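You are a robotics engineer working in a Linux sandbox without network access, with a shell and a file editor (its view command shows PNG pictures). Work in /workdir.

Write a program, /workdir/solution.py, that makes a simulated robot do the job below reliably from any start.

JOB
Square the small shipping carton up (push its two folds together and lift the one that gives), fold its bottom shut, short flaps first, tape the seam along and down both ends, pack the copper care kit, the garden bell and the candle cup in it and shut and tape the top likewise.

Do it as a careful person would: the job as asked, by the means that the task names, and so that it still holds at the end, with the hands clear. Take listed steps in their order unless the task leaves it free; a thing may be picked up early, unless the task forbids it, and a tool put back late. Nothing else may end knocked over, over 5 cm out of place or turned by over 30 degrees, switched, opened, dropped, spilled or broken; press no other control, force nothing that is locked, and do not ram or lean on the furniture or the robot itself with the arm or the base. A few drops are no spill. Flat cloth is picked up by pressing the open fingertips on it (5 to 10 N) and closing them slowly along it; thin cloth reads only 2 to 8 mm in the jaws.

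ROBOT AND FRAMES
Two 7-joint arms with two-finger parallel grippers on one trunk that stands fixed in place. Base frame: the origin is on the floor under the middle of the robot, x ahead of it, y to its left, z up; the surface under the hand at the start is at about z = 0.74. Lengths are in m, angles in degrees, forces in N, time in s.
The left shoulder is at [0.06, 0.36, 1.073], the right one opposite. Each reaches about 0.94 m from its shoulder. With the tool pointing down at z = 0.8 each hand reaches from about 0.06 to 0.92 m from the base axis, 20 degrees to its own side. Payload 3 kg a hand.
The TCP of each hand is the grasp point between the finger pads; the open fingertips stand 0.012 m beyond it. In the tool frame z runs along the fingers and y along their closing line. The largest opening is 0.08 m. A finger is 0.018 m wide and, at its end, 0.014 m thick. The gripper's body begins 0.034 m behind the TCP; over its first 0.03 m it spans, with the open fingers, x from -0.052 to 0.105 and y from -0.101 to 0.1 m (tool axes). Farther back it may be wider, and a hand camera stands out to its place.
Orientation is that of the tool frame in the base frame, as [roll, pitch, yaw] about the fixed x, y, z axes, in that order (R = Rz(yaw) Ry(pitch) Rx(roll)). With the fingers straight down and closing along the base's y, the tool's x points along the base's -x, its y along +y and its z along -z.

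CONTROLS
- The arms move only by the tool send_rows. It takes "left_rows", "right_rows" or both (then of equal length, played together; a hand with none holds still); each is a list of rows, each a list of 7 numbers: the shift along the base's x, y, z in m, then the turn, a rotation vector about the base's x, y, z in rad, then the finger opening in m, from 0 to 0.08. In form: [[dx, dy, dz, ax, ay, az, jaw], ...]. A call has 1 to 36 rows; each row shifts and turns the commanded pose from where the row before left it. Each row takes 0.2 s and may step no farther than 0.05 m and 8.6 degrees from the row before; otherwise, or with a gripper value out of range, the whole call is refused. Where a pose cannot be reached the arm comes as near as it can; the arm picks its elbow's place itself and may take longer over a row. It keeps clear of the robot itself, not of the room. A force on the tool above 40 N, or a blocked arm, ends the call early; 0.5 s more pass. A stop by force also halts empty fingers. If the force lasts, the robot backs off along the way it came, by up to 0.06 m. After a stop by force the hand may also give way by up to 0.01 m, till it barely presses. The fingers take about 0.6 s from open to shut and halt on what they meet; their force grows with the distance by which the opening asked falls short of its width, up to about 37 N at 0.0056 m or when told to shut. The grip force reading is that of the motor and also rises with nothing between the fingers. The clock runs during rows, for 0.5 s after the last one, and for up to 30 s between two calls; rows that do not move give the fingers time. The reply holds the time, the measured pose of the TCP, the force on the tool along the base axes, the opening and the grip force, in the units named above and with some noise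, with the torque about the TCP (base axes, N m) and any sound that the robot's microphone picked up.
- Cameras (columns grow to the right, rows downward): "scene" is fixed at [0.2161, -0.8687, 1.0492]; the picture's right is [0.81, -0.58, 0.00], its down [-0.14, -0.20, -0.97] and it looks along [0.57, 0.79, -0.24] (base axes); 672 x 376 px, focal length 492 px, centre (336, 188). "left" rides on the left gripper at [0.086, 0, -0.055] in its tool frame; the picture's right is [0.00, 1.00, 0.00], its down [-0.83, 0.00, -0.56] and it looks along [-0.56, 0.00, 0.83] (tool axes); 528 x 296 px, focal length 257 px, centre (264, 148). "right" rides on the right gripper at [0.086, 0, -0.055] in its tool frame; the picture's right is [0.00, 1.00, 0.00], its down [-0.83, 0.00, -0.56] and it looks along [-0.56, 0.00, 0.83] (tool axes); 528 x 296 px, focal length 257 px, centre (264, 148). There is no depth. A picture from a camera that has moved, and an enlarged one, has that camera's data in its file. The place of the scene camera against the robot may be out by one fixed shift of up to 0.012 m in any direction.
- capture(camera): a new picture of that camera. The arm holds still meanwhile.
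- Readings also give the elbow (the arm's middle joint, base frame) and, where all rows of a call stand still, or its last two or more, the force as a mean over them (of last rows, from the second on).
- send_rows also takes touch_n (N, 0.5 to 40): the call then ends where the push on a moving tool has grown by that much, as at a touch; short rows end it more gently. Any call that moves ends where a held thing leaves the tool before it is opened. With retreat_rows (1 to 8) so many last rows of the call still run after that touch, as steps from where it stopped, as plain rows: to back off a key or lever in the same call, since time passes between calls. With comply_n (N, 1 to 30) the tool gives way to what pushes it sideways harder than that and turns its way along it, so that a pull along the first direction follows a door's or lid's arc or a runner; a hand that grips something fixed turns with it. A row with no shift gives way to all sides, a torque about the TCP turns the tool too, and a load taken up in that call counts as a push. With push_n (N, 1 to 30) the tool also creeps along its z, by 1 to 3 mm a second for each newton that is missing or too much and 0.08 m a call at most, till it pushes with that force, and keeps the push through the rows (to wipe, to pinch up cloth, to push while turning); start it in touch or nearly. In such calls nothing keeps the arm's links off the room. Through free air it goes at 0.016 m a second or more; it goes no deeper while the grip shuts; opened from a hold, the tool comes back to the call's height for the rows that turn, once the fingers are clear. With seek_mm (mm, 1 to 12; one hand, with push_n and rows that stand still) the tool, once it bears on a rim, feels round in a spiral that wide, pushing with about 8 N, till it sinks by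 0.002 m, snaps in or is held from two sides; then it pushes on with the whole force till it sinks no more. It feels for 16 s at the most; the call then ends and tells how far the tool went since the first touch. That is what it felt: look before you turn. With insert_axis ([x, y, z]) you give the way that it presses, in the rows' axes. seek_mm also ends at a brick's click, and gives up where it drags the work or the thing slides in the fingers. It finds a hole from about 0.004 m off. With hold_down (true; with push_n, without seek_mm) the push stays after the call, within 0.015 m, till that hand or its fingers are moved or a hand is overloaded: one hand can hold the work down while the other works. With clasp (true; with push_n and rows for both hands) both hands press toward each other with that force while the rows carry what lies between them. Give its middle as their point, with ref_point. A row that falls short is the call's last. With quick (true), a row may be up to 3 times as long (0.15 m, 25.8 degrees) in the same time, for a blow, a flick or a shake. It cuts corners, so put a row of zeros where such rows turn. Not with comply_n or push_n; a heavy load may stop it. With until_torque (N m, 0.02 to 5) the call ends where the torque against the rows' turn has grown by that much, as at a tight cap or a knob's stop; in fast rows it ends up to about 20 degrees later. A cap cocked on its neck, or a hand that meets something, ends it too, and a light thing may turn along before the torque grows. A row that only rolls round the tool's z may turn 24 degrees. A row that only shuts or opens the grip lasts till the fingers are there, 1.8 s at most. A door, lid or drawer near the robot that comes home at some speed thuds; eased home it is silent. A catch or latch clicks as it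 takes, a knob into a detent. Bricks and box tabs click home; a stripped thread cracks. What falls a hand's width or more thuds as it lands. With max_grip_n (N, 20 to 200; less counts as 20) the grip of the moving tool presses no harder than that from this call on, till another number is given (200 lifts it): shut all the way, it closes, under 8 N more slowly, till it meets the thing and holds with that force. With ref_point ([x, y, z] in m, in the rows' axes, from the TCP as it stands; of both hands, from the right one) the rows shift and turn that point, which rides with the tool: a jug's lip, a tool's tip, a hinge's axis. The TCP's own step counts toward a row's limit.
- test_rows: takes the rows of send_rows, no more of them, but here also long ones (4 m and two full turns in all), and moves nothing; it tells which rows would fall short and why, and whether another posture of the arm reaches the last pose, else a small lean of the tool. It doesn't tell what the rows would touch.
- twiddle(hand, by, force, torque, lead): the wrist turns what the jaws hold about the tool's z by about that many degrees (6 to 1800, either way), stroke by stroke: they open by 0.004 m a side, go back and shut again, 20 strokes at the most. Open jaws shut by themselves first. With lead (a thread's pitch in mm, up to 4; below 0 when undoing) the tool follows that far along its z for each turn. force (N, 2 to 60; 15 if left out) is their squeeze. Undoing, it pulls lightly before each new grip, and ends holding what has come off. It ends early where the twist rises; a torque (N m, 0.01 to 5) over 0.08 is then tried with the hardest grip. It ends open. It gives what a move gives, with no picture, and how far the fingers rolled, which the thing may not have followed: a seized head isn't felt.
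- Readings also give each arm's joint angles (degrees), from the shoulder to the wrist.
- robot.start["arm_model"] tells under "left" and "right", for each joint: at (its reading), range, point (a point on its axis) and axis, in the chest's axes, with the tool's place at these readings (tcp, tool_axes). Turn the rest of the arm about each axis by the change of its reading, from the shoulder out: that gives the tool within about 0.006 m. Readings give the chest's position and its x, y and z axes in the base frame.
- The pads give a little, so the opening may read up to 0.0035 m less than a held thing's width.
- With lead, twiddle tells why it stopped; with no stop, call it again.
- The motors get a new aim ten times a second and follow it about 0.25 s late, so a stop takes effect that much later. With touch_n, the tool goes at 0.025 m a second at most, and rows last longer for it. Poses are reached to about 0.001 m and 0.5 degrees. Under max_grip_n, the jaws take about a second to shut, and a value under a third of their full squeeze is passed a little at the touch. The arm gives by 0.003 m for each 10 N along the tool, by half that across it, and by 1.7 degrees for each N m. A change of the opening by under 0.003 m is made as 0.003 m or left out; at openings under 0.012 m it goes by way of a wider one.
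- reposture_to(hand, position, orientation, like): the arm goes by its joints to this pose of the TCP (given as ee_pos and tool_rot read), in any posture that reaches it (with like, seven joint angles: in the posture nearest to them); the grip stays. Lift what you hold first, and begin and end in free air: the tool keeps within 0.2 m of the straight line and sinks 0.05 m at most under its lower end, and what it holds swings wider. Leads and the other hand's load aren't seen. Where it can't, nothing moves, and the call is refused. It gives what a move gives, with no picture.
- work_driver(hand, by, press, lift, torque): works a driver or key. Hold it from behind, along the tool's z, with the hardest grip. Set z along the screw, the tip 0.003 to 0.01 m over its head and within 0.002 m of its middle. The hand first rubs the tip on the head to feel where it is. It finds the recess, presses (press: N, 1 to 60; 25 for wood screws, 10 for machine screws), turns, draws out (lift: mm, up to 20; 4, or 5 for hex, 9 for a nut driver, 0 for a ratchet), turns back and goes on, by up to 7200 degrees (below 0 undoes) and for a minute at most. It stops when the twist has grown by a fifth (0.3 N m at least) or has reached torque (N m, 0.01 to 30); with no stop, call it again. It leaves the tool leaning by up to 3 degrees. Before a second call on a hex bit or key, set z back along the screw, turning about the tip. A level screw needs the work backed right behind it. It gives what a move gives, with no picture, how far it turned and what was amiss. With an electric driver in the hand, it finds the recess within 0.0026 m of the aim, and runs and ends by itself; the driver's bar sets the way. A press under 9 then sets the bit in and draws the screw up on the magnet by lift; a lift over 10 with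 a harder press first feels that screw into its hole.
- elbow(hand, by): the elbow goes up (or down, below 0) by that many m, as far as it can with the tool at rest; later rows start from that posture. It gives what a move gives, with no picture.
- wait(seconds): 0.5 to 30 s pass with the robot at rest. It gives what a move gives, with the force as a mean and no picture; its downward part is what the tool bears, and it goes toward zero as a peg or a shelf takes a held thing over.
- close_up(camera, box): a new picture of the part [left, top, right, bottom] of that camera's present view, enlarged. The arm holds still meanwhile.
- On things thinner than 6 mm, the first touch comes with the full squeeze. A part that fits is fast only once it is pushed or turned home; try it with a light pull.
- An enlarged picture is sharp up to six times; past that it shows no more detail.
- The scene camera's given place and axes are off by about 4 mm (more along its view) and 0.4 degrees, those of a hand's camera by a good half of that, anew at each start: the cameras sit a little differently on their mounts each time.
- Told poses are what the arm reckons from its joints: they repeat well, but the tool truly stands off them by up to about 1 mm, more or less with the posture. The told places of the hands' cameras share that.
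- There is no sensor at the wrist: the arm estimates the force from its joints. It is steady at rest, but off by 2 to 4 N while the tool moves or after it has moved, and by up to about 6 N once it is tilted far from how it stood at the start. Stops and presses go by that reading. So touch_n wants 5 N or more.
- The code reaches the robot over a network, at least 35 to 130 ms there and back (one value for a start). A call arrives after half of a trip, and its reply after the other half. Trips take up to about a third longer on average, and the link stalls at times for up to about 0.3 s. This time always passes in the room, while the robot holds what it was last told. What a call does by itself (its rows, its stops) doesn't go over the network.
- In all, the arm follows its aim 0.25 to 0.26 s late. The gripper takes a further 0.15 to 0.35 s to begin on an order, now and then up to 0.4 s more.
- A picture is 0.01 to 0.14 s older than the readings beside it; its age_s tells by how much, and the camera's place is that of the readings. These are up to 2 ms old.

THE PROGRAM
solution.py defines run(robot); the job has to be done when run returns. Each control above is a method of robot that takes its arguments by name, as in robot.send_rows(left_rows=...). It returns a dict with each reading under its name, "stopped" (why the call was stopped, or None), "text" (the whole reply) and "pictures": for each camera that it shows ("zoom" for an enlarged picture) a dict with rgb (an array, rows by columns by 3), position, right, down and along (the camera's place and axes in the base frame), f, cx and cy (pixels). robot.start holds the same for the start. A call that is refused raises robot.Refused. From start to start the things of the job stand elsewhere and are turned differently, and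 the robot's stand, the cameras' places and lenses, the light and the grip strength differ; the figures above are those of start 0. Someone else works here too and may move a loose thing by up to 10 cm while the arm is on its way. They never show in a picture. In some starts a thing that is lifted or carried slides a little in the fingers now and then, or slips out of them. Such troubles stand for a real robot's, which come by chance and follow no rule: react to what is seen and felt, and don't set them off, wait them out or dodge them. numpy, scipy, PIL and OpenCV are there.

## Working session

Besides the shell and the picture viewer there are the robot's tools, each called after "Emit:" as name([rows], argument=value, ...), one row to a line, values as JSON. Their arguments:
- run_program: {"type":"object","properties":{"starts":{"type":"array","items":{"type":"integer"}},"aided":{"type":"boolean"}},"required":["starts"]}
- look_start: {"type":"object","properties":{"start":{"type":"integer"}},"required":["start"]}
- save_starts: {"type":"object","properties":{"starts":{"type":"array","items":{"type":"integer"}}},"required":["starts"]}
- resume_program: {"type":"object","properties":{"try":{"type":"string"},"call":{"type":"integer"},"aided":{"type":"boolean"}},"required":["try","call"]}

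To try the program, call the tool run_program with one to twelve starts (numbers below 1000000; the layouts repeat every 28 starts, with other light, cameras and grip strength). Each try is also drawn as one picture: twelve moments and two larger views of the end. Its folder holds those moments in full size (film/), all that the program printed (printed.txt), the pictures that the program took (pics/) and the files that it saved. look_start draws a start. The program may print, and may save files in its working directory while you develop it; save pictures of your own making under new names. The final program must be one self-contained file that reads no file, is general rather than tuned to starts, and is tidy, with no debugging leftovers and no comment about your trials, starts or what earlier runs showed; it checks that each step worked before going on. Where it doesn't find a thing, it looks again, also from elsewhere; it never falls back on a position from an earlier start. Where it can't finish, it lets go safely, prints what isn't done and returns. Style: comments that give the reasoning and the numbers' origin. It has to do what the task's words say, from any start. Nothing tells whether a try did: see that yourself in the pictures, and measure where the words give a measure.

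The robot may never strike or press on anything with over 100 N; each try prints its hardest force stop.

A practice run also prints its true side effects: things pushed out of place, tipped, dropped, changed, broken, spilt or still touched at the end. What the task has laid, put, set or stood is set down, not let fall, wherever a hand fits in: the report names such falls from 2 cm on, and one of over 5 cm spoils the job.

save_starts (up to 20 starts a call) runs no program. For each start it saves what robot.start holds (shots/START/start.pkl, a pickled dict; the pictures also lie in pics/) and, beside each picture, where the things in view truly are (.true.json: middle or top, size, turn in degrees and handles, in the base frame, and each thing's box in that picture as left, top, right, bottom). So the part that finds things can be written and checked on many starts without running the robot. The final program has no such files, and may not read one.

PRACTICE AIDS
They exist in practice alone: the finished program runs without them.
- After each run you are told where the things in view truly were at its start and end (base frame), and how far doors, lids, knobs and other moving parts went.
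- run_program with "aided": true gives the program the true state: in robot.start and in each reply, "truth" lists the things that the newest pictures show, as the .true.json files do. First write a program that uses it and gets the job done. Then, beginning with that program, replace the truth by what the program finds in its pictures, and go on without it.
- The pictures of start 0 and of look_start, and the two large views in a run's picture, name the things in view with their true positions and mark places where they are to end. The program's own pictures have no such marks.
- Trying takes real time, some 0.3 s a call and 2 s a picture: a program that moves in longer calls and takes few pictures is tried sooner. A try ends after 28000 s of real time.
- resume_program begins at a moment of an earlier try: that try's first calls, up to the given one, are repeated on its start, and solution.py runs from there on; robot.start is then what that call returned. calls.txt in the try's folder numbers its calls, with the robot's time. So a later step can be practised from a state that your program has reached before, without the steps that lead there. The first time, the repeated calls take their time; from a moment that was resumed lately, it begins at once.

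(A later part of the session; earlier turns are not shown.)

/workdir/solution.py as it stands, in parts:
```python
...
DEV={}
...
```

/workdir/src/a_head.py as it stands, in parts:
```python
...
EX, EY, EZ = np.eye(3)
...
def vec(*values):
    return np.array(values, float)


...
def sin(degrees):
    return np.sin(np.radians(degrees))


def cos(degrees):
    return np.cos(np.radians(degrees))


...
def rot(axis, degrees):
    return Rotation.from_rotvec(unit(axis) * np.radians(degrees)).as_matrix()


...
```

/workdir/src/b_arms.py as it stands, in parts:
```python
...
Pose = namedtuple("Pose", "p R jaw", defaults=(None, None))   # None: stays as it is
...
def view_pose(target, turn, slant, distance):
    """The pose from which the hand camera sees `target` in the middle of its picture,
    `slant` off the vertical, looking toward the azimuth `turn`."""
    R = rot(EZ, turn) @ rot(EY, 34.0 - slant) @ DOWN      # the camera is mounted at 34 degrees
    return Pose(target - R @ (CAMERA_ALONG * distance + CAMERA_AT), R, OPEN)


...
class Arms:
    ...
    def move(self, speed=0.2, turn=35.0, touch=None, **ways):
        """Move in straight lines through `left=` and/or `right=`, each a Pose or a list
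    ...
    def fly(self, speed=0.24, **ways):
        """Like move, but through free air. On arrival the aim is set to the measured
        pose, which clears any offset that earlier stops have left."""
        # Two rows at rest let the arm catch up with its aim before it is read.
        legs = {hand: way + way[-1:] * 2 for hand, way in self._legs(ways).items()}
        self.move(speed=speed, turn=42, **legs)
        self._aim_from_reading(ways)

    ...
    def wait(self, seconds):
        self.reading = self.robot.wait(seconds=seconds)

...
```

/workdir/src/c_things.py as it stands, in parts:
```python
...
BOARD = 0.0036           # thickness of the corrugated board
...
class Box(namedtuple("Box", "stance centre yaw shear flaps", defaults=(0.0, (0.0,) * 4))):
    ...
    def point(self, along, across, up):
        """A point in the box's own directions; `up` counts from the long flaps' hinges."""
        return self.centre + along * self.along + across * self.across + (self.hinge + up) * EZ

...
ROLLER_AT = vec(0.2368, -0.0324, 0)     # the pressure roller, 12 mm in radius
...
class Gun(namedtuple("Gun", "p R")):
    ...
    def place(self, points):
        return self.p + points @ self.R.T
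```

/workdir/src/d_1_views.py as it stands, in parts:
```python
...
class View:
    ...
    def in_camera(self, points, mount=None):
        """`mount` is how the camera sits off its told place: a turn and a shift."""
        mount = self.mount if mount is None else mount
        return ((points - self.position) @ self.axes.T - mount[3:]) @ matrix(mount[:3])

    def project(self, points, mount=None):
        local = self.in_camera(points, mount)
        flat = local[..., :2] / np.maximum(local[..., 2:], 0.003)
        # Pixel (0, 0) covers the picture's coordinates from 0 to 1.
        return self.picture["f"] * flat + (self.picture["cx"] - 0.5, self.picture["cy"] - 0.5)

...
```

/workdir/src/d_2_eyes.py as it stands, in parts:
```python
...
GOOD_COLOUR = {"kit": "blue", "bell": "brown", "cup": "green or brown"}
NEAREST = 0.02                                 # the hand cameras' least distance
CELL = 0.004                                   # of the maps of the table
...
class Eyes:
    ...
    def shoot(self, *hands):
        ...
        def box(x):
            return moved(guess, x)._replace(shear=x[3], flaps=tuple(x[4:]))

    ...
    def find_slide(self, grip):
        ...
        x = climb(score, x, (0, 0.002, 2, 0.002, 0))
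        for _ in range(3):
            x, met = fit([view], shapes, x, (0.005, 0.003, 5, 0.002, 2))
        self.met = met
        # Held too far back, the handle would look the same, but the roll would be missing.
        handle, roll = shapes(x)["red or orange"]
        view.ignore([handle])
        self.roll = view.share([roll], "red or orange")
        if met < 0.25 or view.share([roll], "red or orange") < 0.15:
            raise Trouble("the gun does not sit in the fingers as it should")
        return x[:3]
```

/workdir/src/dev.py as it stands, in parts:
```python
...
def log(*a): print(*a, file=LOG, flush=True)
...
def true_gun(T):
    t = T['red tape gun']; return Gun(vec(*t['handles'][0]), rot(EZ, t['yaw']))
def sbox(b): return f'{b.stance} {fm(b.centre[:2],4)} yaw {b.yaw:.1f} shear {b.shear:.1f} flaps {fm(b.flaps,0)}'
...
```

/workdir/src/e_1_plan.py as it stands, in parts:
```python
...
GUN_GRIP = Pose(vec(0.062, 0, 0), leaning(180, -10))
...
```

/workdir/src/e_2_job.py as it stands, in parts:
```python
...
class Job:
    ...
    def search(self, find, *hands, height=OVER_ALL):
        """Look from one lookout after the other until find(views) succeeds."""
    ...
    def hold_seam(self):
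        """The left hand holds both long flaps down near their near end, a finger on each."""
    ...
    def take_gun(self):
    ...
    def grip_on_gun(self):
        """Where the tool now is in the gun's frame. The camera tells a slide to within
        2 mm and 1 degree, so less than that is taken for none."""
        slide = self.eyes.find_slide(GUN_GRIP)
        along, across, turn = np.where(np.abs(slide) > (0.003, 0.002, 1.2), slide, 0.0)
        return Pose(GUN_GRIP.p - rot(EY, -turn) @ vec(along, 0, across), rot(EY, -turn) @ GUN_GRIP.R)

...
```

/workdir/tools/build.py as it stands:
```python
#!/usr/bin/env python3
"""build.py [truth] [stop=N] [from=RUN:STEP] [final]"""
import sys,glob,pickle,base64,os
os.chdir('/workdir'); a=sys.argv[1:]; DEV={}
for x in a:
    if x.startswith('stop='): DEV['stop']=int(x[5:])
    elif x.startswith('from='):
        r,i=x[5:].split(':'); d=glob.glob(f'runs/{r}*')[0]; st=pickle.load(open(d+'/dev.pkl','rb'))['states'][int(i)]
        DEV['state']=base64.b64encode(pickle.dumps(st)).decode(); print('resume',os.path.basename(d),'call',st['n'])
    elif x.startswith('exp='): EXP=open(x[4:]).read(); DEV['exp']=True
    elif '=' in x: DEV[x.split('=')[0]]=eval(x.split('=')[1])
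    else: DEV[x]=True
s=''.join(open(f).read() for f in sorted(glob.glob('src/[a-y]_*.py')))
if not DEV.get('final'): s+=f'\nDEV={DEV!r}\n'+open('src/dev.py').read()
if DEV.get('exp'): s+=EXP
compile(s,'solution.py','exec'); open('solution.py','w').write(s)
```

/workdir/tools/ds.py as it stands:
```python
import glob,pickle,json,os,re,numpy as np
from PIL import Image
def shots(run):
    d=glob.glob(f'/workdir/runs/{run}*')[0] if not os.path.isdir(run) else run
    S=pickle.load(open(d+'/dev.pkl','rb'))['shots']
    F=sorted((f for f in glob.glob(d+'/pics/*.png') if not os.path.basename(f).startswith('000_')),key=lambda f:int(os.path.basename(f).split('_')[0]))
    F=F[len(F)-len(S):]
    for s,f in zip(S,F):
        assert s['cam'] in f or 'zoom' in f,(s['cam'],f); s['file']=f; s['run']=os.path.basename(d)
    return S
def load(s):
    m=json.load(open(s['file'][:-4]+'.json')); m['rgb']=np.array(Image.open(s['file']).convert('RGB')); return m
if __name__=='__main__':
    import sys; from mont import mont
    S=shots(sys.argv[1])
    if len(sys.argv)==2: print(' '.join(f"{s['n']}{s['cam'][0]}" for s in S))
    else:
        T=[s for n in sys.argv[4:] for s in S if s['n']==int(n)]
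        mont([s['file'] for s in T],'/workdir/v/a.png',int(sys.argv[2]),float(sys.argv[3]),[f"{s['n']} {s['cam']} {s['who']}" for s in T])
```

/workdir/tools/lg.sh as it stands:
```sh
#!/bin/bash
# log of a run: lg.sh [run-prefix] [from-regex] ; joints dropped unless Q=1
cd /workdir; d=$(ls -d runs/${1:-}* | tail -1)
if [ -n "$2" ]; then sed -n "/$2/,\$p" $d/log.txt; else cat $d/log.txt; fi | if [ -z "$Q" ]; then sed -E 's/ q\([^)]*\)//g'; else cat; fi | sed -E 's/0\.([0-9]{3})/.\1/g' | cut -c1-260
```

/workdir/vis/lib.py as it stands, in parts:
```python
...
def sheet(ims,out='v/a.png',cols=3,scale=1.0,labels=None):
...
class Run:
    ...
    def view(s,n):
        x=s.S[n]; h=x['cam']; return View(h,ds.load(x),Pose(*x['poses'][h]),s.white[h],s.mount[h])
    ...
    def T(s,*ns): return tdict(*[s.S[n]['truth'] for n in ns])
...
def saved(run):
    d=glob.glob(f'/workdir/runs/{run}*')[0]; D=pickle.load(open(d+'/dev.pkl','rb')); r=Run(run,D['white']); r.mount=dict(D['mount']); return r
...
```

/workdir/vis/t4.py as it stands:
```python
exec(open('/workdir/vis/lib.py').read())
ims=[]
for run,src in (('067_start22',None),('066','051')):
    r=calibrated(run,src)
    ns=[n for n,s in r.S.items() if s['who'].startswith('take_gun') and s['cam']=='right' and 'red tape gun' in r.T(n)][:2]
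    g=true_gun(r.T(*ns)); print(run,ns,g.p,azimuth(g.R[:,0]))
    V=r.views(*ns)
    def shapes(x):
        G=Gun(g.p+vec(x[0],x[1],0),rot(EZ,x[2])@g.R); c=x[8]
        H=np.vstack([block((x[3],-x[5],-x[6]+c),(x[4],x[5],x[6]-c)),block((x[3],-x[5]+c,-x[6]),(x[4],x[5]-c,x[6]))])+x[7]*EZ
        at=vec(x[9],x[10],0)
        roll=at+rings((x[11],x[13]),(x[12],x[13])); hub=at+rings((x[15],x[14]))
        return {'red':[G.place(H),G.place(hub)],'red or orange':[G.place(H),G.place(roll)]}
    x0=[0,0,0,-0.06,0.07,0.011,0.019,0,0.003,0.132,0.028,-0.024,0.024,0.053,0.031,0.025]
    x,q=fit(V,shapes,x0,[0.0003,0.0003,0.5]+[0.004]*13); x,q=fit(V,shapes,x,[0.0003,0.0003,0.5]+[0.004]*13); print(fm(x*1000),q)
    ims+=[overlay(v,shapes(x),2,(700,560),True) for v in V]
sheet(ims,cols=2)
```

```bash
cd /workdir && ls runs/071_start15 runs/071_start15/film; tools/lg.sh 071_start15 '== 15' | sed -n 41,100p | cut -c1-200; tools/lg.sh 071_start15 '== 6' | sed -n 14,45p | cut -c1-200
```

```text
runs/071_start15:
calls.txt
dev.pkl
film
film.png
log.txt
pics
printed.txt
solution.py

runs/071_start15/film:
00_0s.png
01_23s.png
02_65s.png
03_94s.png
04_135s.png
05_187s.png
06_267s.png
07_340s.png
08_472s.png
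09_586s.png
10_765s.png
11_833s.png
389 [712] set_down:1230<put_gun_back:1620 R p(.687 -.664 .769) F(0 1 -5) g21.8 
390 [714] set_down:1231<put_gun_back:1620 R p(.687 -.664 .769) F(1 0 -1) g49.9 
391 [715] put_gun_back:1622<seal:1561 R p(.688 -.663 .919) F(-0 1 -1) g49.9 
392 [719] rest:1073<seal:1562 L p(.536 .072 1.201) F(2 0 -0) g79.8 R p(.535 -.272 1.201) F(-2 0 -0) g79.8 
   > find_box upright (.6796 -.0952) yaw 1.9 shear -2.7 flaps (102 98 94 93) met 0.84 err (-1.0 0.2) -0.1 true shear -2.5 flaps (96 94 43 43) tilt 90
395 [722] seal:1564 L p(.457 -.072 1.056) F(1 -0 1) g79.8 
   > is_taped False
397 [724] rest:1073<seal:1566 L p(.536 .072 1.201) F(2 0 -1) g79.8 
!! recover <run_path>.Trouble: the strip does not reach from wall to wall
398 [725] back_off:1060<recover:1034 R p(.534 -.275 1.202) F(-1 0 -0) g79.8 
399 [726] back_off:1060<recover:1034 L p(.535 .073 1.201) F(2 -1 1) g79.8 
400 [727] rest:1073<recover:1034 L p(.536 .072 1.201) F(2 -1 -1) g79.8 
401 [728] rest:1073<recover:1034 R p(.536 -.272 1.202) F(-2 -0 -1) g79.8 
   > find_box upright (.6797 -.0950) yaw 1.9 shear -2.7 flaps (104 98 96 94) met 0.83 err (-0.9 0.3) -0.1 true shear -2.5 flaps (96 94 43 43) tilt 90
404 [731] hold_seam:1575<seal:1558 L p(.601 -.098 .968) F(2 -0 1) g79.8 
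   > has_moved False
407 [735] hold_seam:1577<seal:1558 L p(.601 -.098 .883) F(1 1 8) g69.7 
408 [737] hold_seam:1578<seal:1558 L p(.601 -.098 .869) F(-2 2 20) g59.0 
   > has_moved False
411 [740] take_gun:1588<seal:1559 R p(.618 -.480 1.165) F(-0 1 -2) g79.8 
   > find_gun (.6272 -.6732) 8.7 met 0.94
413 [742] take_gun:1589<seal:1559 R p(.689 -.663 .869) F(-2 0 -0) g49.9 
   > find_gun (.6275 -.6721) 8.4 met 0.86 err (-0.6 1.3 0.0) 0.4
415 [744] take_gun:1591<seal:1559 R p(.689 -.663 .809) F(-1 2 -0) g49.9 
416 [746] take_gun:1592<seal:1559 R p(.689 -.663 .770) F(-1 1 -1) g49.9 
417 [748] take_gun:1594<seal:1559 R p(.689 -.663 .769) F(-2 2 -1) g21.8 
   > find_slide (1.9 -0.1 0.2) met 0.99
419 [750] take_gun:1599<seal:1559 R p(.689 -.663 .889) F(-1 1 -6) g21.8 
420 [757] tape:1645<seal:1560 R p(.835 -.230 .981) F(-3 2 0) g21.8 
   > find_slide (0.8 0.1 -0.1) met 0.89
422 [760] tape:1650<seal:1560 R p(.846 -.090 .980) F(-1 3 -1) g21.8 
423 [760] tape:1653<seal:1560 R p(.841 -.090 .978) F(5 4 -2) g22.6 
424 [763] tape:1654<seal:1560 R p(.836 -.090 1.025) F(4 1 1) g23.4 
425 [765] tape:1656<seal:1560 R p(.815 -.090 1.047) F(-1 4 -1) g21.8 heard: rip
426 [766] tape:1659<seal:1560 R p(.813 -.090 1.042) F(-0 4 8) g21.8 
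427 [770] tape:1664<seal:1560 R p(.733 -.093 1.042) F(-2 5 10) g21.8 heard: rip, rip
428 [771] tape:1667<seal:1560 L p(.571 -.097 .909) F(-0 -0 2) g59.5 
429 [775] tape:1668<seal:1560 L p(.697 -.033 .902) F(3 1 0) g59.5 
430 [776] tape:1669<seal:1560 L p(.698 -.034 .875) F(2 -1 -0) g59.5 
431 [778] tape:1670<seal:1560 L p(.698 -.033 .869) F(-1 1 16) g59.8 
432 [783] tape:1671<seal:1560 R p(.607 -.098 1.042) F(-0 4 12) g21.8 heard: rip, rip, rip, rip
433 [791] tape:1673<seal:1560 R p(.425 -.104 .973) F(-1 3 0) g22.1 
434 [794] tape:1673<seal:1560 R p(.380 -.105 .897) F(-3 3 -0) g22.1 
435 [796] tape:1674<seal:1560 R p(.389 -.104 .897) F(-15 2 0) g22.1 heard: rip
436 [798] tape:1675<seal:1560 R p(.390 -.105 .866) F(-14 4 -0) g22.1 heard: rip
437 [803] tape:1677<seal:1560 R p(.482 -.102 1.104) F(-2 2 -0) g21.8 heard: snap
438 [804] tape:1678<seal:1560 L p(.698 .016 .921) F(3 0 -1) g59.5 
439 [807] rest:1073<tape:1679 L p(.536 .071 1.201) F(1 -0 -0) g79.6 
440 [811] rest:1076<tape:1679 L p(.537 .072 1.202) F(-0 -0 -1) g79.6 
   > find_slide (3.5 -0.8 -3.1) met 0.92
442 [813] put_gun_back:1617<seal:1561 R p(.550 -.400 1.149) F(-2 1 -2) g21.8 
443 [817] put_gun_back:1619<seal:1561 R p(.685 -.663 .920) F(-1 0 -5) g21.8 
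444 [820] set_down:1229<put_gun_back:1620 R p(.685 -.663 .795) F(0 1 -4) g21.8 
445 [821] set_down:1230<put_gun_back:1620 R p(.686 -.664 .770) F(-1 1 -5) g21.8 
446 [823] set_down:1231<put_gun_back:1620 R p(.685 -.664 .770) F(-0 2 -1) g49.9 
447 [824] put_gun_back:1622<seal:1561 R p(.685 -.664 .920) F(-2 -0 -1) g49.9 
448 [828] rest:1073<seal:1562 L p(.536 .072 1.201) F(0 0 1) g79.6 R p(.535 -.271 1.202) F(-1 1 -0) g79.8 
   > find_box upright (.6801 -.0914) yaw 2.5 shear -2.6 flaps (105 98 89 90) met 0.95 err (-0.8 0.0) -0.5 true shear -2.5 flaps (96 94 90 90) tilt 90
451 [830] seal:1564 L p(.456 -.070 1.056) F(1 -1 1) g79.6 
   > is_taped True
   > find_slide (2.2 -0.9 0.2) met 0.97
169 [296] take_gun:1599<seal:1559 R p(.685 -.664 .889) F(-1 1 -6) g21.8 
170 [302] tape:1645<seal:1560 R p(.840 -.241 1.054) F(-2 3 -0) g21.8 
   > find_slide (1.7 -0.8 0.1) met 0.81
172 [305] tape:1650<seal:1560 R p(.849 -.101 1.054) F(-2 1 1) g21.8 
173 [306] tape:1653<seal:1560 R p(.844 -.101 1.051) F(6 3 -0) g22.6 heard: rip
174 [308] tape:1654<seal:1560 R p(.840 -.101 1.097) F(5 2 -0) g23.4 heard: rip
175 [310] tape:1656<seal:1560 R p(.817 -.100 1.119) F(-2 3 -0) g21.8 heard: rip
176 [312] tape:1659<seal:1560 R p(.815 -.100 1.116) F(-2 3 10) g21.8 
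177 [315] tape:1664<seal:1560 R p(.736 -.100 1.115) F(-1 3 10) g21.8 heard: rip, rip, rip
178 [316] tape:1667<seal:1560 L p(.575 -.100 .983) F(2 -1 0) g59.8 
179 [320] tape:1668<seal:1560 L p(.704 -.040 .976) F(2 -1 -0) g59.8 
180 [321] tape:1669<seal:1560 L p(.703 -.040 .950) F(2 -1 -0) g59.8 
181 [323] tape:1670<seal:1560 L p(.704 -.039 .943) F(-1 -2 16) g59.5 
182 [328] tape:1671<seal:1560 R p(.609 -.100 1.116) F(0 3 10) g21.8 heard: rip, rip, rip
183 [336] tape:1673<seal:1560 R p(.428 -.100 1.046) F(-1 3 0) g22.1 
184 [340] tape:1673<seal:1560 R p(.383 -.100 .970) F(-4 2 1) g22.1 
185 [341] tape:1674<seal:1560 R p(.393 -.099 .969) F(-9 4 0) g22.1 heard: rip
186 [343] tape:1675<seal:1560 R p(.394 -.099 .940) F(-11 3 2) g22.1 heard: rip
187 [348] tape:1677<seal:1560 R p(.484 -.100 1.177) F(-1 3 -1) g21.8 heard: snap
188 [350] tape:1678<seal:1560 L p(.704 .011 .994) F(2 -2 -1) g59.8 
189 [354] rest:1073<tape:1679 L p(.537 .072 1.201) F(1 -2 0) g79.8 
190 [356] rest:1076<tape:1679 L p(.537 .072 1.201) F(2 -1 -1) g79.8 
   > find_slide (2.9 -0.8 -0.0) met 0.84
192 [359] put_gun_back:1617<seal:1561 R p(.550 -.401 1.148) F(-2 4 -1) g21.8 
193 [363] put_gun_back:1619<seal:1561 R p(.684 -.663 .920) F(-1 1 -4) g21.8 
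194 [365] set_down:1229<put_gun_back:1620 R p(.685 -.663 .793) F(-1 1 -4) g21.8 
195 [366] set_down:1230<put_gun_back:1620 R p(.685 -.663 .769) F(-2 -1 -2) g21.8 
196 [368] set_down:1231<put_gun_back:1620 R p(.686 -.664 .769) F(-2 -1 1) g49.9 
197 [369] put_gun_back:1622<seal:1561 R p(.685 -.663 .918) F(-1 1 -0) g49.9 
198 [373] rest:1073<seal:1562 L p(.536 .072 1.201) F(2 -0 2) g79.8 R p(.536 -.272 1.200) F(-1 -0 -1) g79.8 
   > find_box inverted (.6839 -.0954) yaw 0.9 shear 2.5 flaps (100 97 87 93) met 0.88 err (-1.0 -0.0) -0.1 true shear 2.6 flaps (97 92 90 90) tilt 90
```

```bash
cd /workdir && cat > vis/t17.py <<'E'
exec(open('/workdir/vis/lib.py').read())
ims=[];lab=[]
for run in ('071_start15','071_start18'):
    r=saved(run)
    for n,s in r.S.items():
        if s['who'].startswith('take_gun'):
            v=r.view(n); t=r.T(n).get('red tape gun')
            g=true_gun(r.T(n)) if t else None
            if g is None: continue
            c=v.project(g.place(vec(0.2,-0.02,0))); z=v.in_camera(g.place(vec(0.2,-0.02,0)))[2]
            if z>0.4: continue
            k=5; w,h=110,80
            x=int(np.clip(c[0]-w/2,0,528-w)); y=int(np.clip(c[1]-h/2,0,296-h))
            ims.append(cv2.resize(v.picture['rgb'][y:y+h,x:x+w],None,fx=k,fy=k,interpolation=cv2.INTER_CUBIC)); lab.append(f'{run} {n}')
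sheet(ims,'v/a.png',3,1,lab)
E
python3 vis/t17.py
```

```text
(no output)
```

View /workdir/v/a.png

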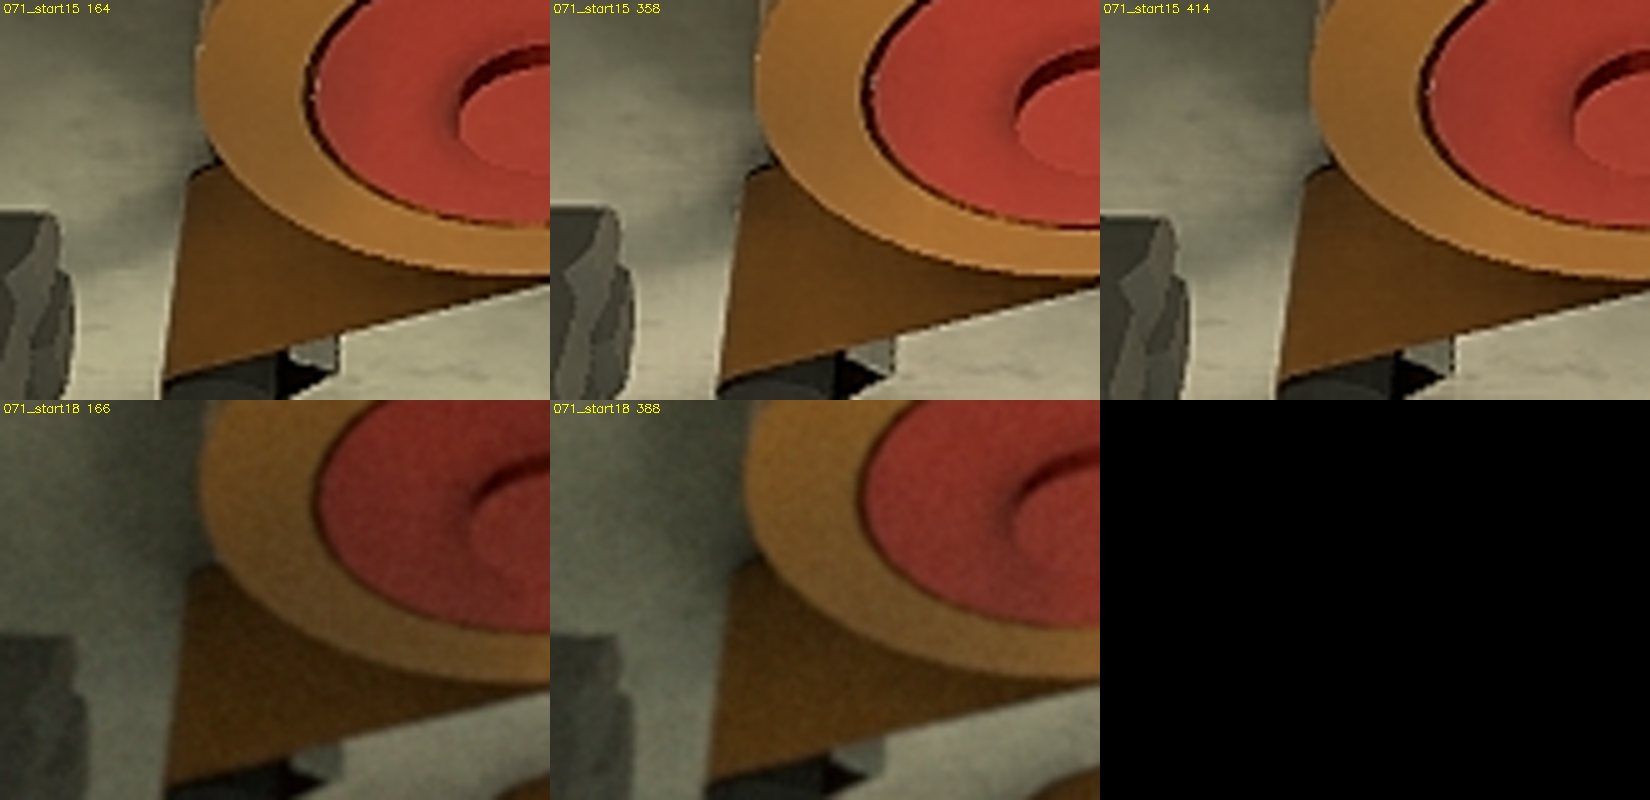

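View /workdir/runs/071_start15/film.png

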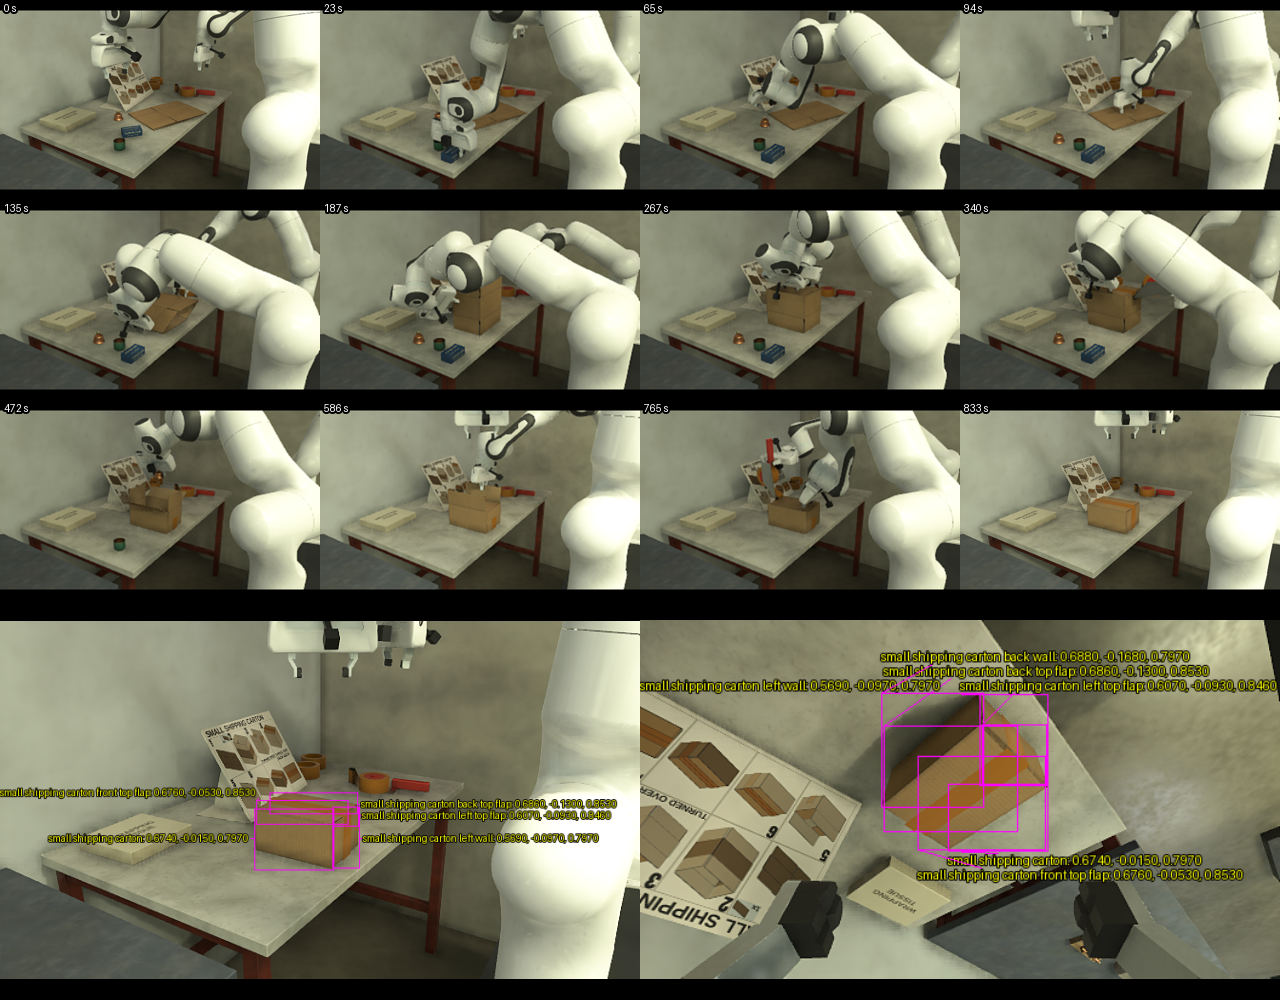

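```bash
cd /workdir && cat ex/t4.py | head -30; grep -n '^== \(6\|15\)' runs/071_start15/log.txt runs/071_start18/log.txt; cat > ex/t5.py <<'E'
def experiment(job, spy):
    a = job.arms
    gun = job.search(job.eyes.find_gun, "right")
    nose = gun.place(ROLLER_AT)
    for turn, slant, d in ((70, 40, 0.2), (120, 45, 0.2), (30, 5, 0.2)):
        try:
            a.fly(right=view_pose(nose, turn, slant, d))
        except Trouble as e: log('T', e)
        job.eyes.shoot('right')
E
python3 tools/build.py from=071_start15:15 exp=ex/t5.py
```

```text
def mkroller(box,grip):
    def roller(along, up, nose=0.0):
        forward = sin(nose) * box.along - cos(nose) * EZ
        R = np.column_stack([forward, np.cross(-box.across, forward), -box.across])
        return Pose(box.point(along, 0, BOARD + up) + R @ (grip.p - ROLLER_AT), R @ grip.R)
    return roller
def gunlog(job,spy,tag=''):
    spy.capture(camera='scene'); t=spy.truth.get('red tape gun')
    if spy.n-spy.fresh.get('red tape gun',-9)>0: log('    gun not seen'); return
    p,R,_=job.arms.pose('right'); G=R@GUN_GRIP.R.T; o=p-G@GUN_GRIP.p
    H=G.T@(vec(*t['handles'][0])-o); C=G.T@(vec(*t['centre'])-o)
    ang=azimuth(C-H)-np.degrees(np.arctan2(17.5,94.1)); r=o+G@(H+rot(EZ,ang)@ROLLER_AT); b=job.box
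    log(f"    {tag} pry {ang:.1f} H{fm(H*1000,0)} roller al {(r-b.centre)@b.along*1000:.0f} ac {(r-b.centre)@b.across*1000:.0f} up {(r[2]-TABLE-b.hinge-BOARD)*1000:.0f}")
def pressed(along,up,normal,nose,N=8.0,T=3.5):
    F=N*vec(-sin(normal),cos(normal))+T*vec(cos(normal),sin(normal))
    r=0.179*vec(sin(nose),-cos(nose))-0.032*vec(cos(nose),sin(nose)); l=vec(-r[1],r[0])
    d=0.0004*F+l*(l@F)/19
    return along-d[0],up-d[1],nose
GUN_GRIP = Pose(vec(0.062, 0, 0.0), leaning(180, -10))
def experiment(job,spy):
    a=job.arms
    job.hold_seam(); job.take_gun(); box=job.box; roller=mkroller(box,GUN_GRIP)
    beside = roller(0.134, -0.055,0)
    a.fly(right=[Pose(vec(0.68, -0.42, 1.08)), Pose(vec(0.74, -0.33, 1.1), beside.R), Pose(beside.p - 0.14 * EY-0.01*EX)])
    spy.capture(camera='right')
    a.move(right=beside,speed=0.1); g0=a.gap('right')
    def go(steps,**k):
        for s in steps:
            a.move(right=roller(*s),speed=0.025,turn=15); gunlog(job,spy,fm(np.array(s)*[1000,1000,1],0))
    go([(0.12,-0.056,-2),(0.114,-0.056,-4),(0.106,-0.056,-6),(0.099,-0.004,-6),(0.106,0.006,-5),(0.106,0.016,-2),(0.102,0.014,0),(0.100,0.006,0),(0.02,0.006,0)])
runs/071_start15/log.txt:148:== 6 tape the bottom (call 153)
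runs/071_start15/log.txt:323:== 15 tape the top (call 347)
runs/071_start18/log.txt:150:== 6 tape the bottom (call 155)
runs/071_start18/log.txt:352:== 15 tape the top (call 377)
resume 071_start15 call 347
```

Emit:
resume_program(try="071_start15", call=347, aided=true)

```text
start 15: the program ran to its end; ended at 627 s after 8 calls; force stops 0; side effects: none; picture: runs/072_start15/film.png
truly, at the start (base frame, m): small shipping carton middle [0.716, -0.172, 0.742], turned -113.0 degrees; copper care kit middle [0.702, 0.065, 0.756], turned -130.0 degrees; small shipping carton inside top [0.671, -0.153, 0.818], turned -113.0 degrees; garden bell middle [0.879, -0.043, 0.765], turned 36.0 degrees; candle cup middle [0.664, 0.196, 0.759], turned -12.0 degrees; small shipping carton back bottom flap middle [0.571, -0.273, 0.751], turned to 0.0 degrees (shut 90.0, open 0.0); small shipping carton right bottom flap middle [0.561, -0.307, 0.744], turned to -0.0 degrees (shut 90.0, open 0.0); small shipping carton back wall middle [0.658, -0.31, 0.751], turned to 178.0 degrees (shut 90.0, open 0.0); small shipping carton back top flap middle [0.744, -0.347, 0.751], turned to 0.0 degrees (shut 90.0, open 0.0); small shipping carton front bottom flap middle [0.63, -0.135, 0.742], turned to 0.0 degrees (shut 90.0, open 0.0); small shipping carton left bottom flap middle [0.647, -0.105, 0.748], turned to 0.0 degrees (shut 90.0, open 0.0); small shipping carton left wall middle [0.73, -0.14, 0.748], turned to 2.0 degrees (shut 90.0, open 0.0); small shipping carton front top flap middle [0.803, -0.209, 0.742], turned to 0.0 degrees (shut 90.0, open 0.0); small shipping carton left top flap middle [0.813, -0.175, 0.748], turned to 0.0 degrees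 (shut 90.0, open 0.0)
truly, at the end (base frame, m): small shipping carton middle [0.675, -0.024, 0.797], turned 1.0 degrees; copper care kit middle [0.679, -0.11, 0.76], turned 91.0 degrees; small shipping carton inside top [0.676, -0.101, 0.748], turned 1.0 degrees; garden bell middle [0.679, -0.133, 0.801], turned -52.0 degrees; candle cup middle [0.679, -0.078, 0.795], turned 4.0 degrees; red tape gun middle [0.717, -0.642, 0.769], turned 9.0 degrees; packing tape roll middle [1.06, -0.66, 0.764], turned -90.0 degrees; small shipping carton front top flap middle [0.675, -0.049, 0.882], turned to 40.9 degrees (shut 90.0, open 0.0); packing tape roll middle [1.11, -0.79, 0.764], turned -90.0 degrees; small shipping carton left top flap middle [0.606, -0.1, 0.846], turned to 94.2 degrees (shut 90.0, open 0.0); carton leaflet middle [1.045, -0.335, 0.873], turned -80.0 degrees; small shipping carton back top flap middle [0.683, -0.152, 0.881], turned to 41.9 degrees (shut 90.0, open 0.0); small shipping carton left wall middle [0.568, -0.102, 0.797], turned to 87.4 degrees (shut 90.0, open 0.0)
truly, parts that move: small shipping carton back bottom flap turns from 90 (shut) to 0 (open) degrees: 0 at the start, -4.8 to 90.4 on the way, 90 at the end; small shipping carton right bottom flap turns from 90 (shut) to 0 (open) degrees: -0 at the start, -0 to 155.2 on the way, 89.9 at the end; small shipping carton back wall turns from 90 (shut) to 0 (open) degrees: 178 at the start, 49.9 to 178 on the way, 92.6 at the end; small shipping carton back top flap turns from 90 (shut) to 0 (open) degrees: 0 at the start, -118.6 to 90 on the way, 41.9 at the end; small shipping carton front bottom flap turns from 90 (shut) to 0 (open) degrees: 0 at the start, 0 to 90.5 on the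 way, 90.2 at the end; small shipping carton left bottom flap turns from 90 (shut) to 0 (open) degrees: 0 at the start, 0 to 164.4 on the way, 94.1 at the end; small shipping carton left wall turns from 90 (shut) to 0 (open) degrees: 2 at the start, 2 to 130.1 on the way, 87.4 at the end; small shipping carton front top flap turns from 90 (shut) to 0 (open) degrees: 0 at the start, -118.8 to 89 on the way, 40.9 at the end
ok 15 calls 355
```

```bash
cd /workdir && cat runs/072*/log.txt | cut -c1-200; cd tools; python3 ds.py 072; python3 ds.py 072 2 1.4 $(python3 ds.py 072 | sed 's/[a-z]//g' | tr ' ' '\n' | tail -3)
```

```text
348 [623]  R p(0.619 -0.480 1.165) F(0 0 -2) g80.1 q(-11 6 -1 96 -1 85 -11) 
   > find_gun (0.6258 -0.6733) 8.9 met 0.94 err (-1.2 0.6 0.0) -0.1
350 [626]  R p(0.801 -0.655 0.937) F(-1 1 -2) g80.1 q(-24 72 4 22 1 87 -78) right hand out of reach, approached as far as the arm can: row 10 (row 10: the arm is stretched; short by 0.02 m and 3.0 deg
T a pose was out of reach
352 [626]  R p(0.801 -0.655 0.936) F(-1 1 -1) g80.1 q(-24 72 4 22 0 87 -78) right hand out of reach, approached as far as the arm can: row 1 (row 1: the arm is stretched; short by 0.015 m and 7.0 degr
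T a pose was out of reach
354 [627]  R p(0.801 -0.655 0.935) F(-1 1 -1) g80.1 q(-24 72 4 22 0 87 -78) right hand out of reach, approached as far as the arm can: row 1 (row 1: the arm is stretched; short by 0.021 m and 8.0 degr
T a pose was out of reach
349r 351r 353r 355r
```

View /workdir/v/a.png

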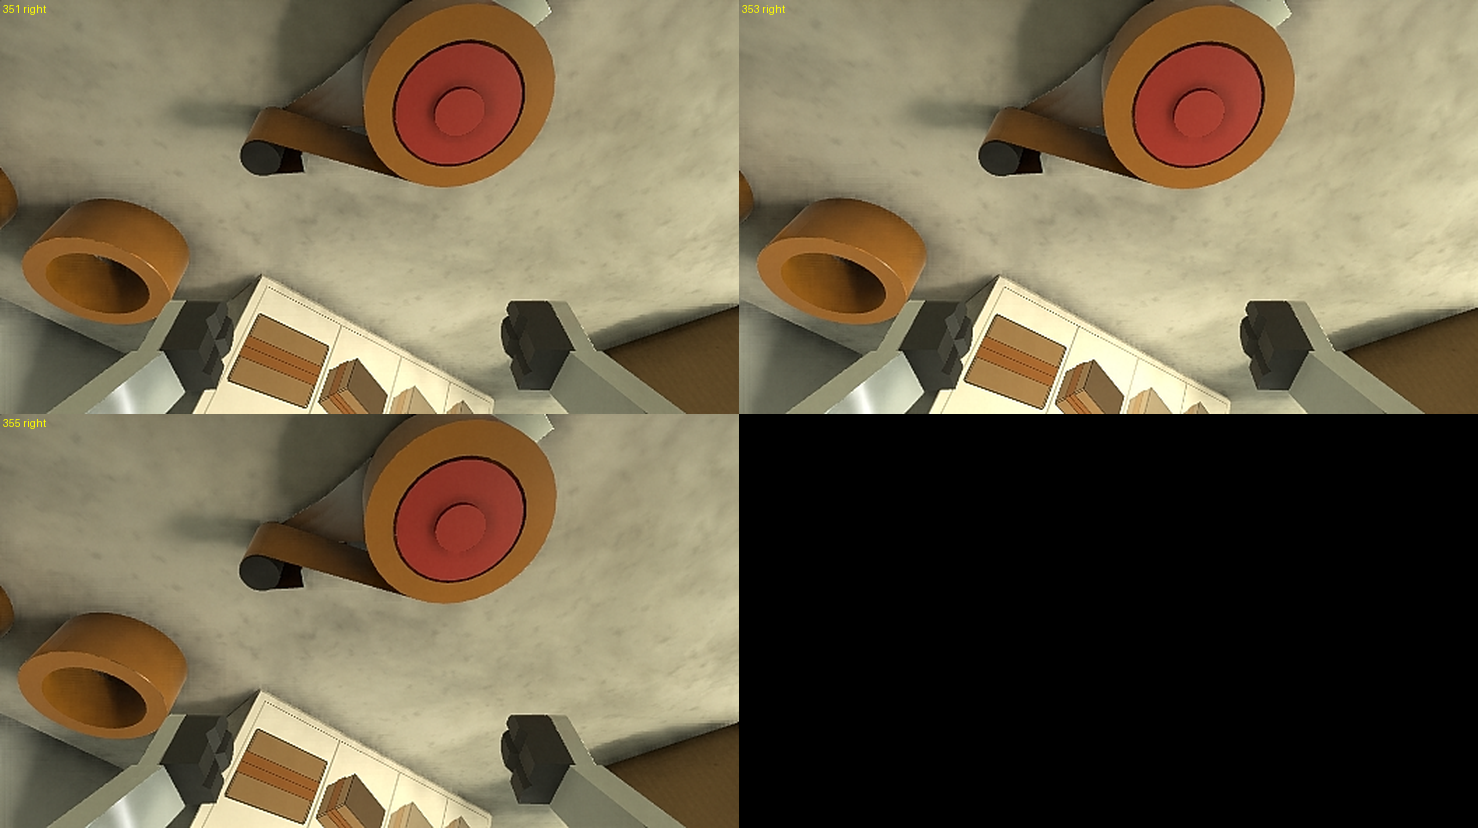

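```bash
cd /workdir && sed -i 's/^NEAREST = 0.02 /NEAREST = 0.0165/; s/if met < 0.25 or view.share/if met < 0.18 or view.share/' src/d_2_eyes.py && cat > ex/t5.py <<'E'
def experiment(job, spy):
    a = job.arms
    job.hold_seam(); job.take_gun(); box = job.box; grip = GUN_GRIP
    def roller(along, up, nose=0.0, twist=0.0):
        forward = sin(nose) * box.along - cos(nose) * EZ
        R = rot(EZ, twist) @ np.column_stack([forward, np.cross(-box.across, forward), -box.across])
        return Pose(box.point(along, 0, BOARD + up) + R @ (grip.p - ROLLER_AT), R @ grip.R)
    beside = roller(0.134, -0.051)
    a.fly(right=[Pose(vec(0.68, -0.42, 1.08)), Pose(vec(0.74, -0.33, 1.1), beside.R), Pose(beside.p - 0.14 * EY - 0.01 * EX)])
    grip = job.grip_on_gun(); log(sbox(box))
    for twist in DEV['tw']:
        a.heard = ''
        a.move(right=roller(0.134, -0.051, 0, twist), speed=0.1, turn=20)
        a.move(right=roller(0.112, -0.051, -5, twist), speed=0.02, turn=20)
        a.wait(0.5)
        log('twist', twist, a.heard, 'T', a.reading['right_torque'])
        if 'rip' in a.heard: break
E
python3 tools/build.py from=071_start15:15 exp=ex/t5.py 'tw=[-4,-2,-1,0,1,2,3,4,5,6]' T
```

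```text
resume 071_start15 call 347
```

Emit:
resume_program(try="071_start15", call=347)

```text
start 15: the program ran to its end; ended at 652 s after 21 calls; force stops 0; side effects: ship carton back top is still touched; ship carton front top is still touched; ship gun is still touched; picture: runs/073_start15/film.png
truly, at the start (base frame, m): small shipping carton middle [0.716, -0.172, 0.742], turned -113.0 degrees; copper care kit middle [0.702, 0.065, 0.756], turned -130.0 degrees; small shipping carton inside top [0.671, -0.153, 0.818], turned -113.0 degrees; garden bell middle [0.879, -0.043, 0.765], turned 36.0 degrees; candle cup middle [0.664, 0.196, 0.759], turned -12.0 degrees; small shipping carton back bottom flap middle [0.571, -0.273, 0.751], turned to 0.0 degrees (shut 90.0, open 0.0); small shipping carton right bottom flap middle [0.561, -0.307, 0.744], turned to -0.0 degrees (shut 90.0, open 0.0); small shipping carton back wall middle [0.658, -0.31, 0.751], turned to 178.0 degrees (shut 90.0, open 0.0); small shipping carton back top flap middle [0.744, -0.347, 0.751], turned to 0.0 degrees (shut 90.0, open 0.0); small shipping carton front bottom flap middle [0.63, -0.135, 0.742], turned to 0.0 degrees (shut 90.0, open 0.0); small shipping carton left bottom flap middle [0.647, -0.105, 0.748], turned to 0.0 degrees (shut 90.0, open 0.0); small shipping carton left wall middle [0.73, -0.14, 0.748], turned to 2.0 degrees (shut 90.0, open 0.0); small shipping carton front top flap middle [0.803, -0.209, 0.742], turned to 0.0 degrees (shut 90.0, open 0.0); small shipping carton left top flap middle [0.813, -0.175, 0.748], turned to 0.0 degrees (shut 90.0, open 0.0)
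truly, at the end (base frame, m): small shipping carton middle [0.675, -0.024, 0.797], turned 1.0 degrees; small shipping carton left top flap middle [0.606, -0.1, 0.846], turned to 94.1 degrees (shut 90.0, open 0.0); red tape gun middle [0.858, -0.104, 0.946], turned 161.0 degrees; small shipping carton left wall middle [0.568, -0.102, 0.797], turned to 87.4 degrees (shut 90.0, open 0.0); small shipping carton front top flap middle [0.676, -0.062, 0.853], turned to 90.4 degrees (shut 90.0, open 0.0); small shipping carton back top flap middle [0.683, -0.139, 0.853], turned to 90.4 degrees (shut 90.0, open 0.0); small shipping carton back wall middle [0.684, -0.178, 0.797], turned to 92.6 degrees (shut 90.0, open 0.0); small shipping carton right top flap middle [0.753, -0.101, 0.845], turned to 95.6 degrees (shut 90.0, open 0.0); small shipping carton right wall middle [0.791, -0.099, 0.797], turned to 87.4 degrees (shut 90.0, open 0.0); carton leaflet middle [1.045, -0.335, 0.873], turned -80.0 degrees; wrapping tissue pack middle [1.08, 0.12, 0.757], turned -86.0 degrees
truly, parts that move: small shipping carton back bottom flap turns from 90 (shut) to 0 (open) degrees: 0 at the start, 0 to 0 on the way, 0 at the end; small shipping carton right bottom flap turns from 90 (shut) to 0 (open) degrees: -0 at the start, -0 to 89.9 on the way, 89.8 at the end; small shipping carton back wall turns from 90 (shut) to 0 (open) degrees: 178 at the start, 92.6 to 178 on the way, 92.6 at the end; small shipping carton back top flap turns from 90 (shut) to 0 (open) degrees: 0 at the start, 0 to 90.4 on the way, 90.4 at the end; small shipping carton front bottom flap turns from 90 (shut) to 0 (open) degrees: 0 at the start, 0 to 90.2 on the way, 90.1 at the end; small shipping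 carton left bottom flap turns from 90 (shut) to 0 (open) degrees: 0 at the start, 0 to 0 on the way, 0 at the end; small shipping carton left wall turns from 90 (shut) to 0 (open) degrees: 2 at the start, 2 to 87.4 on the way, 87.4 at the end; small shipping carton front top flap turns from 90 (shut) to 0 (open) degrees: 0 at the start, 0 to 90.4 on the way, 90.4 at the end
ok 15 calls 368
```

```bash
cd /workdir && tools/lg.sh | tail -42 | cut -c1-150
```

```text
348 [622] hold_seam:1580 L p(.600 -.102 .967) F(1 0 -0) T(0.01 0.13 0.06) g80.1/0 
   > has_moved False
351 [625] hold_seam:1582 L p(.600 -.102 .884) F(-2 -1 7) T(0.06 0.08 -0.09) g69.7/0 
352 [627] hold_seam:1583 L p(.600 -.102 .869) F(-2 3 16) T(-0.03 0.08 -0.04) g59.0/0 
   > has_moved False
355 [630] take_gun:1593 R p(.618 -.480 1.165) F(0 1 -2) T(-0.20 0.24 0.06) g80.1/0 
   > find_gun (.6258 -.6731) 8.9 met 0.95
357 [633] take_gun:1594 R p(.687 -.664 .869) F(-2 1 -1) T(-0.10 -0.02 0.15) g49.9/0 
   > find_gun (.6263 -.6722) 8.6 met 0.86
359 [634] take_gun:1596 R p(.688 -.663 .810) F(-2 2 1) T(-0.27 0.09 0.30) g49.9/0 
360 [637] take_gun:1597 R p(.688 -.662 .770) F(-2 2 -1) T(-0.30 -0.04 0.15) g49.9/0 
361 [638] take_gun:1599 R p(.688 -.662 .769) F(-2 1 -1) T(-0.13 -0.03 0.16) g21.8/32 
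   > find_slide (1.4 -0.1 0.3) met 0.97
363 [641] take_gun:1604 R p(.688 -.662 .889) F(-1 1 -5) T(-0.21 0.21 -0.06) g21.8/32 
364 [648]  R p(.834 -.238 .980) F(-2 4 -0) T(-0.30 0.05 -0.22) g21.8/32 
   > find_slide (0.7 0.3 0.2) met 0.84
upright (.6781 -.1007) yaw 0.7 shear -2.8 flaps (101 98 90 90)
366 [650]  R p(.846 -.102 .981) F(-3 1 -0) T(-0.33 0.16 -0.36) g21.8/32 
367 [651]  R p(.841 -.102 .978) F(2 2 1) T(-0.27 -0.80 -0.48) g22.6/32 heard: rip
368 [652]  L p(.600 -.103 .869) F(-1 4 16) T(-0.02 0.05 -0.08) g59.3/0 R p(.841 -.103 .978) F(2 3 0) T(-0.19 -0.76 -0.41) g22.6/32 
twist -4 heard: rip T [-0.19, -0.76, -0.41]
```

```bash
cd /workdir && python3 tools/build.py from=071_start15:15 exp=ex/t5.py 'tw=[12,10,8,6,4,3,2,1,0,-1,-2]' T
```

```text
resume 071_start15 call 347
```

Emit:
resume_program(try="071_start15", call=347)

```text
start 15: the program ran to its end; ended at 650 s after 19 calls; force stops 0; side effects: ship carton back top is still touched; ship carton front top is still touched; ship gun is still touched; picture: runs/074_start15/film.png
truly, at the start (base frame, m): small shipping carton middle [0.716, -0.172, 0.742], turned -113.0 degrees; copper care kit middle [0.702, 0.065, 0.756], turned -130.0 degrees; small shipping carton inside top [0.671, -0.153, 0.818], turned -113.0 degrees; garden bell middle [0.879, -0.043, 0.765], turned 36.0 degrees; candle cup middle [0.664, 0.196, 0.759], turned -12.0 degrees; small shipping carton back bottom flap middle [0.571, -0.273, 0.751], turned to 0.0 degrees (shut 90.0, open 0.0); small shipping carton right bottom flap middle [0.561, -0.307, 0.744], turned to -0.0 degrees (shut 90.0, open 0.0); small shipping carton back wall middle [0.658, -0.31, 0.751], turned to 178.0 degrees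 (shut 90.0, open 0.0); small shipping carton back top flap middle [0.744, -0.347, 0.751], turned to 0.0 degrees (shut 90.0, open 0.0); small shipping carton front bottom flap middle [0.63, -0.135, 0.742], turned to 0.0 degrees (shut 90.0, open 0.0); small shipping carton left bottom flap middle [0.647, -0.105, 0.748], turned to 0.0 degrees (shut 90.0, open 0.0); small shipping carton left wall middle [0.73, -0.14, 0.748], turned to 2.0 degrees (shut 90.0, open 0.0); small shipping carton front top flap middle [0.803, -0.209, 0.742], turned to 0.0 degrees (shut 90.0, open 0.0); small shipping carton left top flap middle [0.813, -0.175, 0.748], turned to 0.0 degrees (shut 90.0, open 0.0)
truly, at the end (base frame, m): small shipping carton middle [0.675, -0.024, 0.797], turned 1.0 degrees; small shipping carton left top flap middle [0.606, -0.1, 0.846], turned to 94.1 degrees (shut 90.0, open 0.0); red tape gun middle [0.856, -0.159, 0.947], turned -77.0 degrees; small shipping carton left wall middle [0.568, -0.102, 0.797], turned to 87.4 degrees (shut 90.0, open 0.0); small shipping carton front top flap middle [0.676, -0.062, 0.853], turned to 90.4 degrees (shut 90.0, open 0.0); small shipping carton back top flap middle [0.683, -0.139, 0.853], turned to 90.4 degrees (shut 90.0, open 0.0); small shipping carton back wall middle [0.684, -0.177, 0.797], turned to 92.6 degrees (shut 90.0, open 0.0); small shipping carton right top flap middle [0.753, -0.101, 0.845], turned to 95.6 degrees (shut 90.0, open 0.0); small shipping carton right wall middle [0.791, -0.099, 0.797], turned to 87.4 degrees (shut 90.0, open 0.0); carton leaflet middle [1.045, -0.335, 0.873], turned -80.0 degrees; wrapping tissue pack middle [1.08, 0.12, 0.757], turned -86.0 degrees
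truly, parts that move: small shipping carton back bottom flap turns from 90 (shut) to 0 (open) degrees: 0 at the start, 0 to 0 on the way, 0 at the end; small shipping carton right bottom flap turns from 90 (shut) to 0 (open) degrees: -0 at the start, -0 to 89.9 on the way, 89.8 at the end; small shipping carton back wall turns from 90 (shut) to 0 (open) degrees: 178 at the start, 92.6 to 178 on the way, 92.6 at the end; small shipping carton back top flap turns from 90 (shut) to 0 (open) degrees: 0 at the start, 0 to 90.4 on the way, 90.4 at the end; small shipping carton front bottom flap turns from 90 (shut) to 0 (open) degrees: 0 at the start, 0 to 90.2 on the way, 90.1 at the end; small shipping carton left bottom flap turns from 90 (shut) to 0 (open) degrees: 0 at the start, 0 to 0 on the way, 0 at the end; small shipping carton left wall turns from 90 (shut) to 0 (open) degrees: 2 at the start, 2 to 87.4 on the way, 87.4 at the end; small shipping carton front top flap turns from 90 (shut) to 0 (open) degrees: 0 at the start, 0 to 90.4 on the way, 90.4 at the end
FAILED  call 366 Trouble('a pose was out of reach')
```

```bash
cd /workdir && tools/lg.sh | tail -n +17 | grep -v ' L p' | cut -c1-150
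```

```text
upright (.6781 -.1007) yaw 0.7 shear -2.8 flaps (101 98 90 90)
366 [650]  R p(.838 -.157 .979) F(0 2 0) T(-0.39 -0.35 -0.24) g21.8/32 right hand out of reach, approached as far as the arm can: row 5 (row 5: the ar
Traceback (most recent call last):
  File "solution.py", line 1803, in run
    spy.n = DEV.get('n', spy.n); i = -1; experiment(job, spy)
                                         ~~~~~~~~~~^^^^^^^^^^
  File "solution.py", line 1826, in experiment
    a.move(right=roller(.134, -.051, 0, twist), speed=0.1, turn=20)
    ~~~~~~^^^^^^^^^^^^^^^^^^^^^^^^^^^^^^^^^^^^^^^^^^^^^^^^^^^^^^^^^^^
  File "solution.py", line 189, in move
    raise Trouble(reason)
<run_path>.Trouble: a pose was out of reach
```

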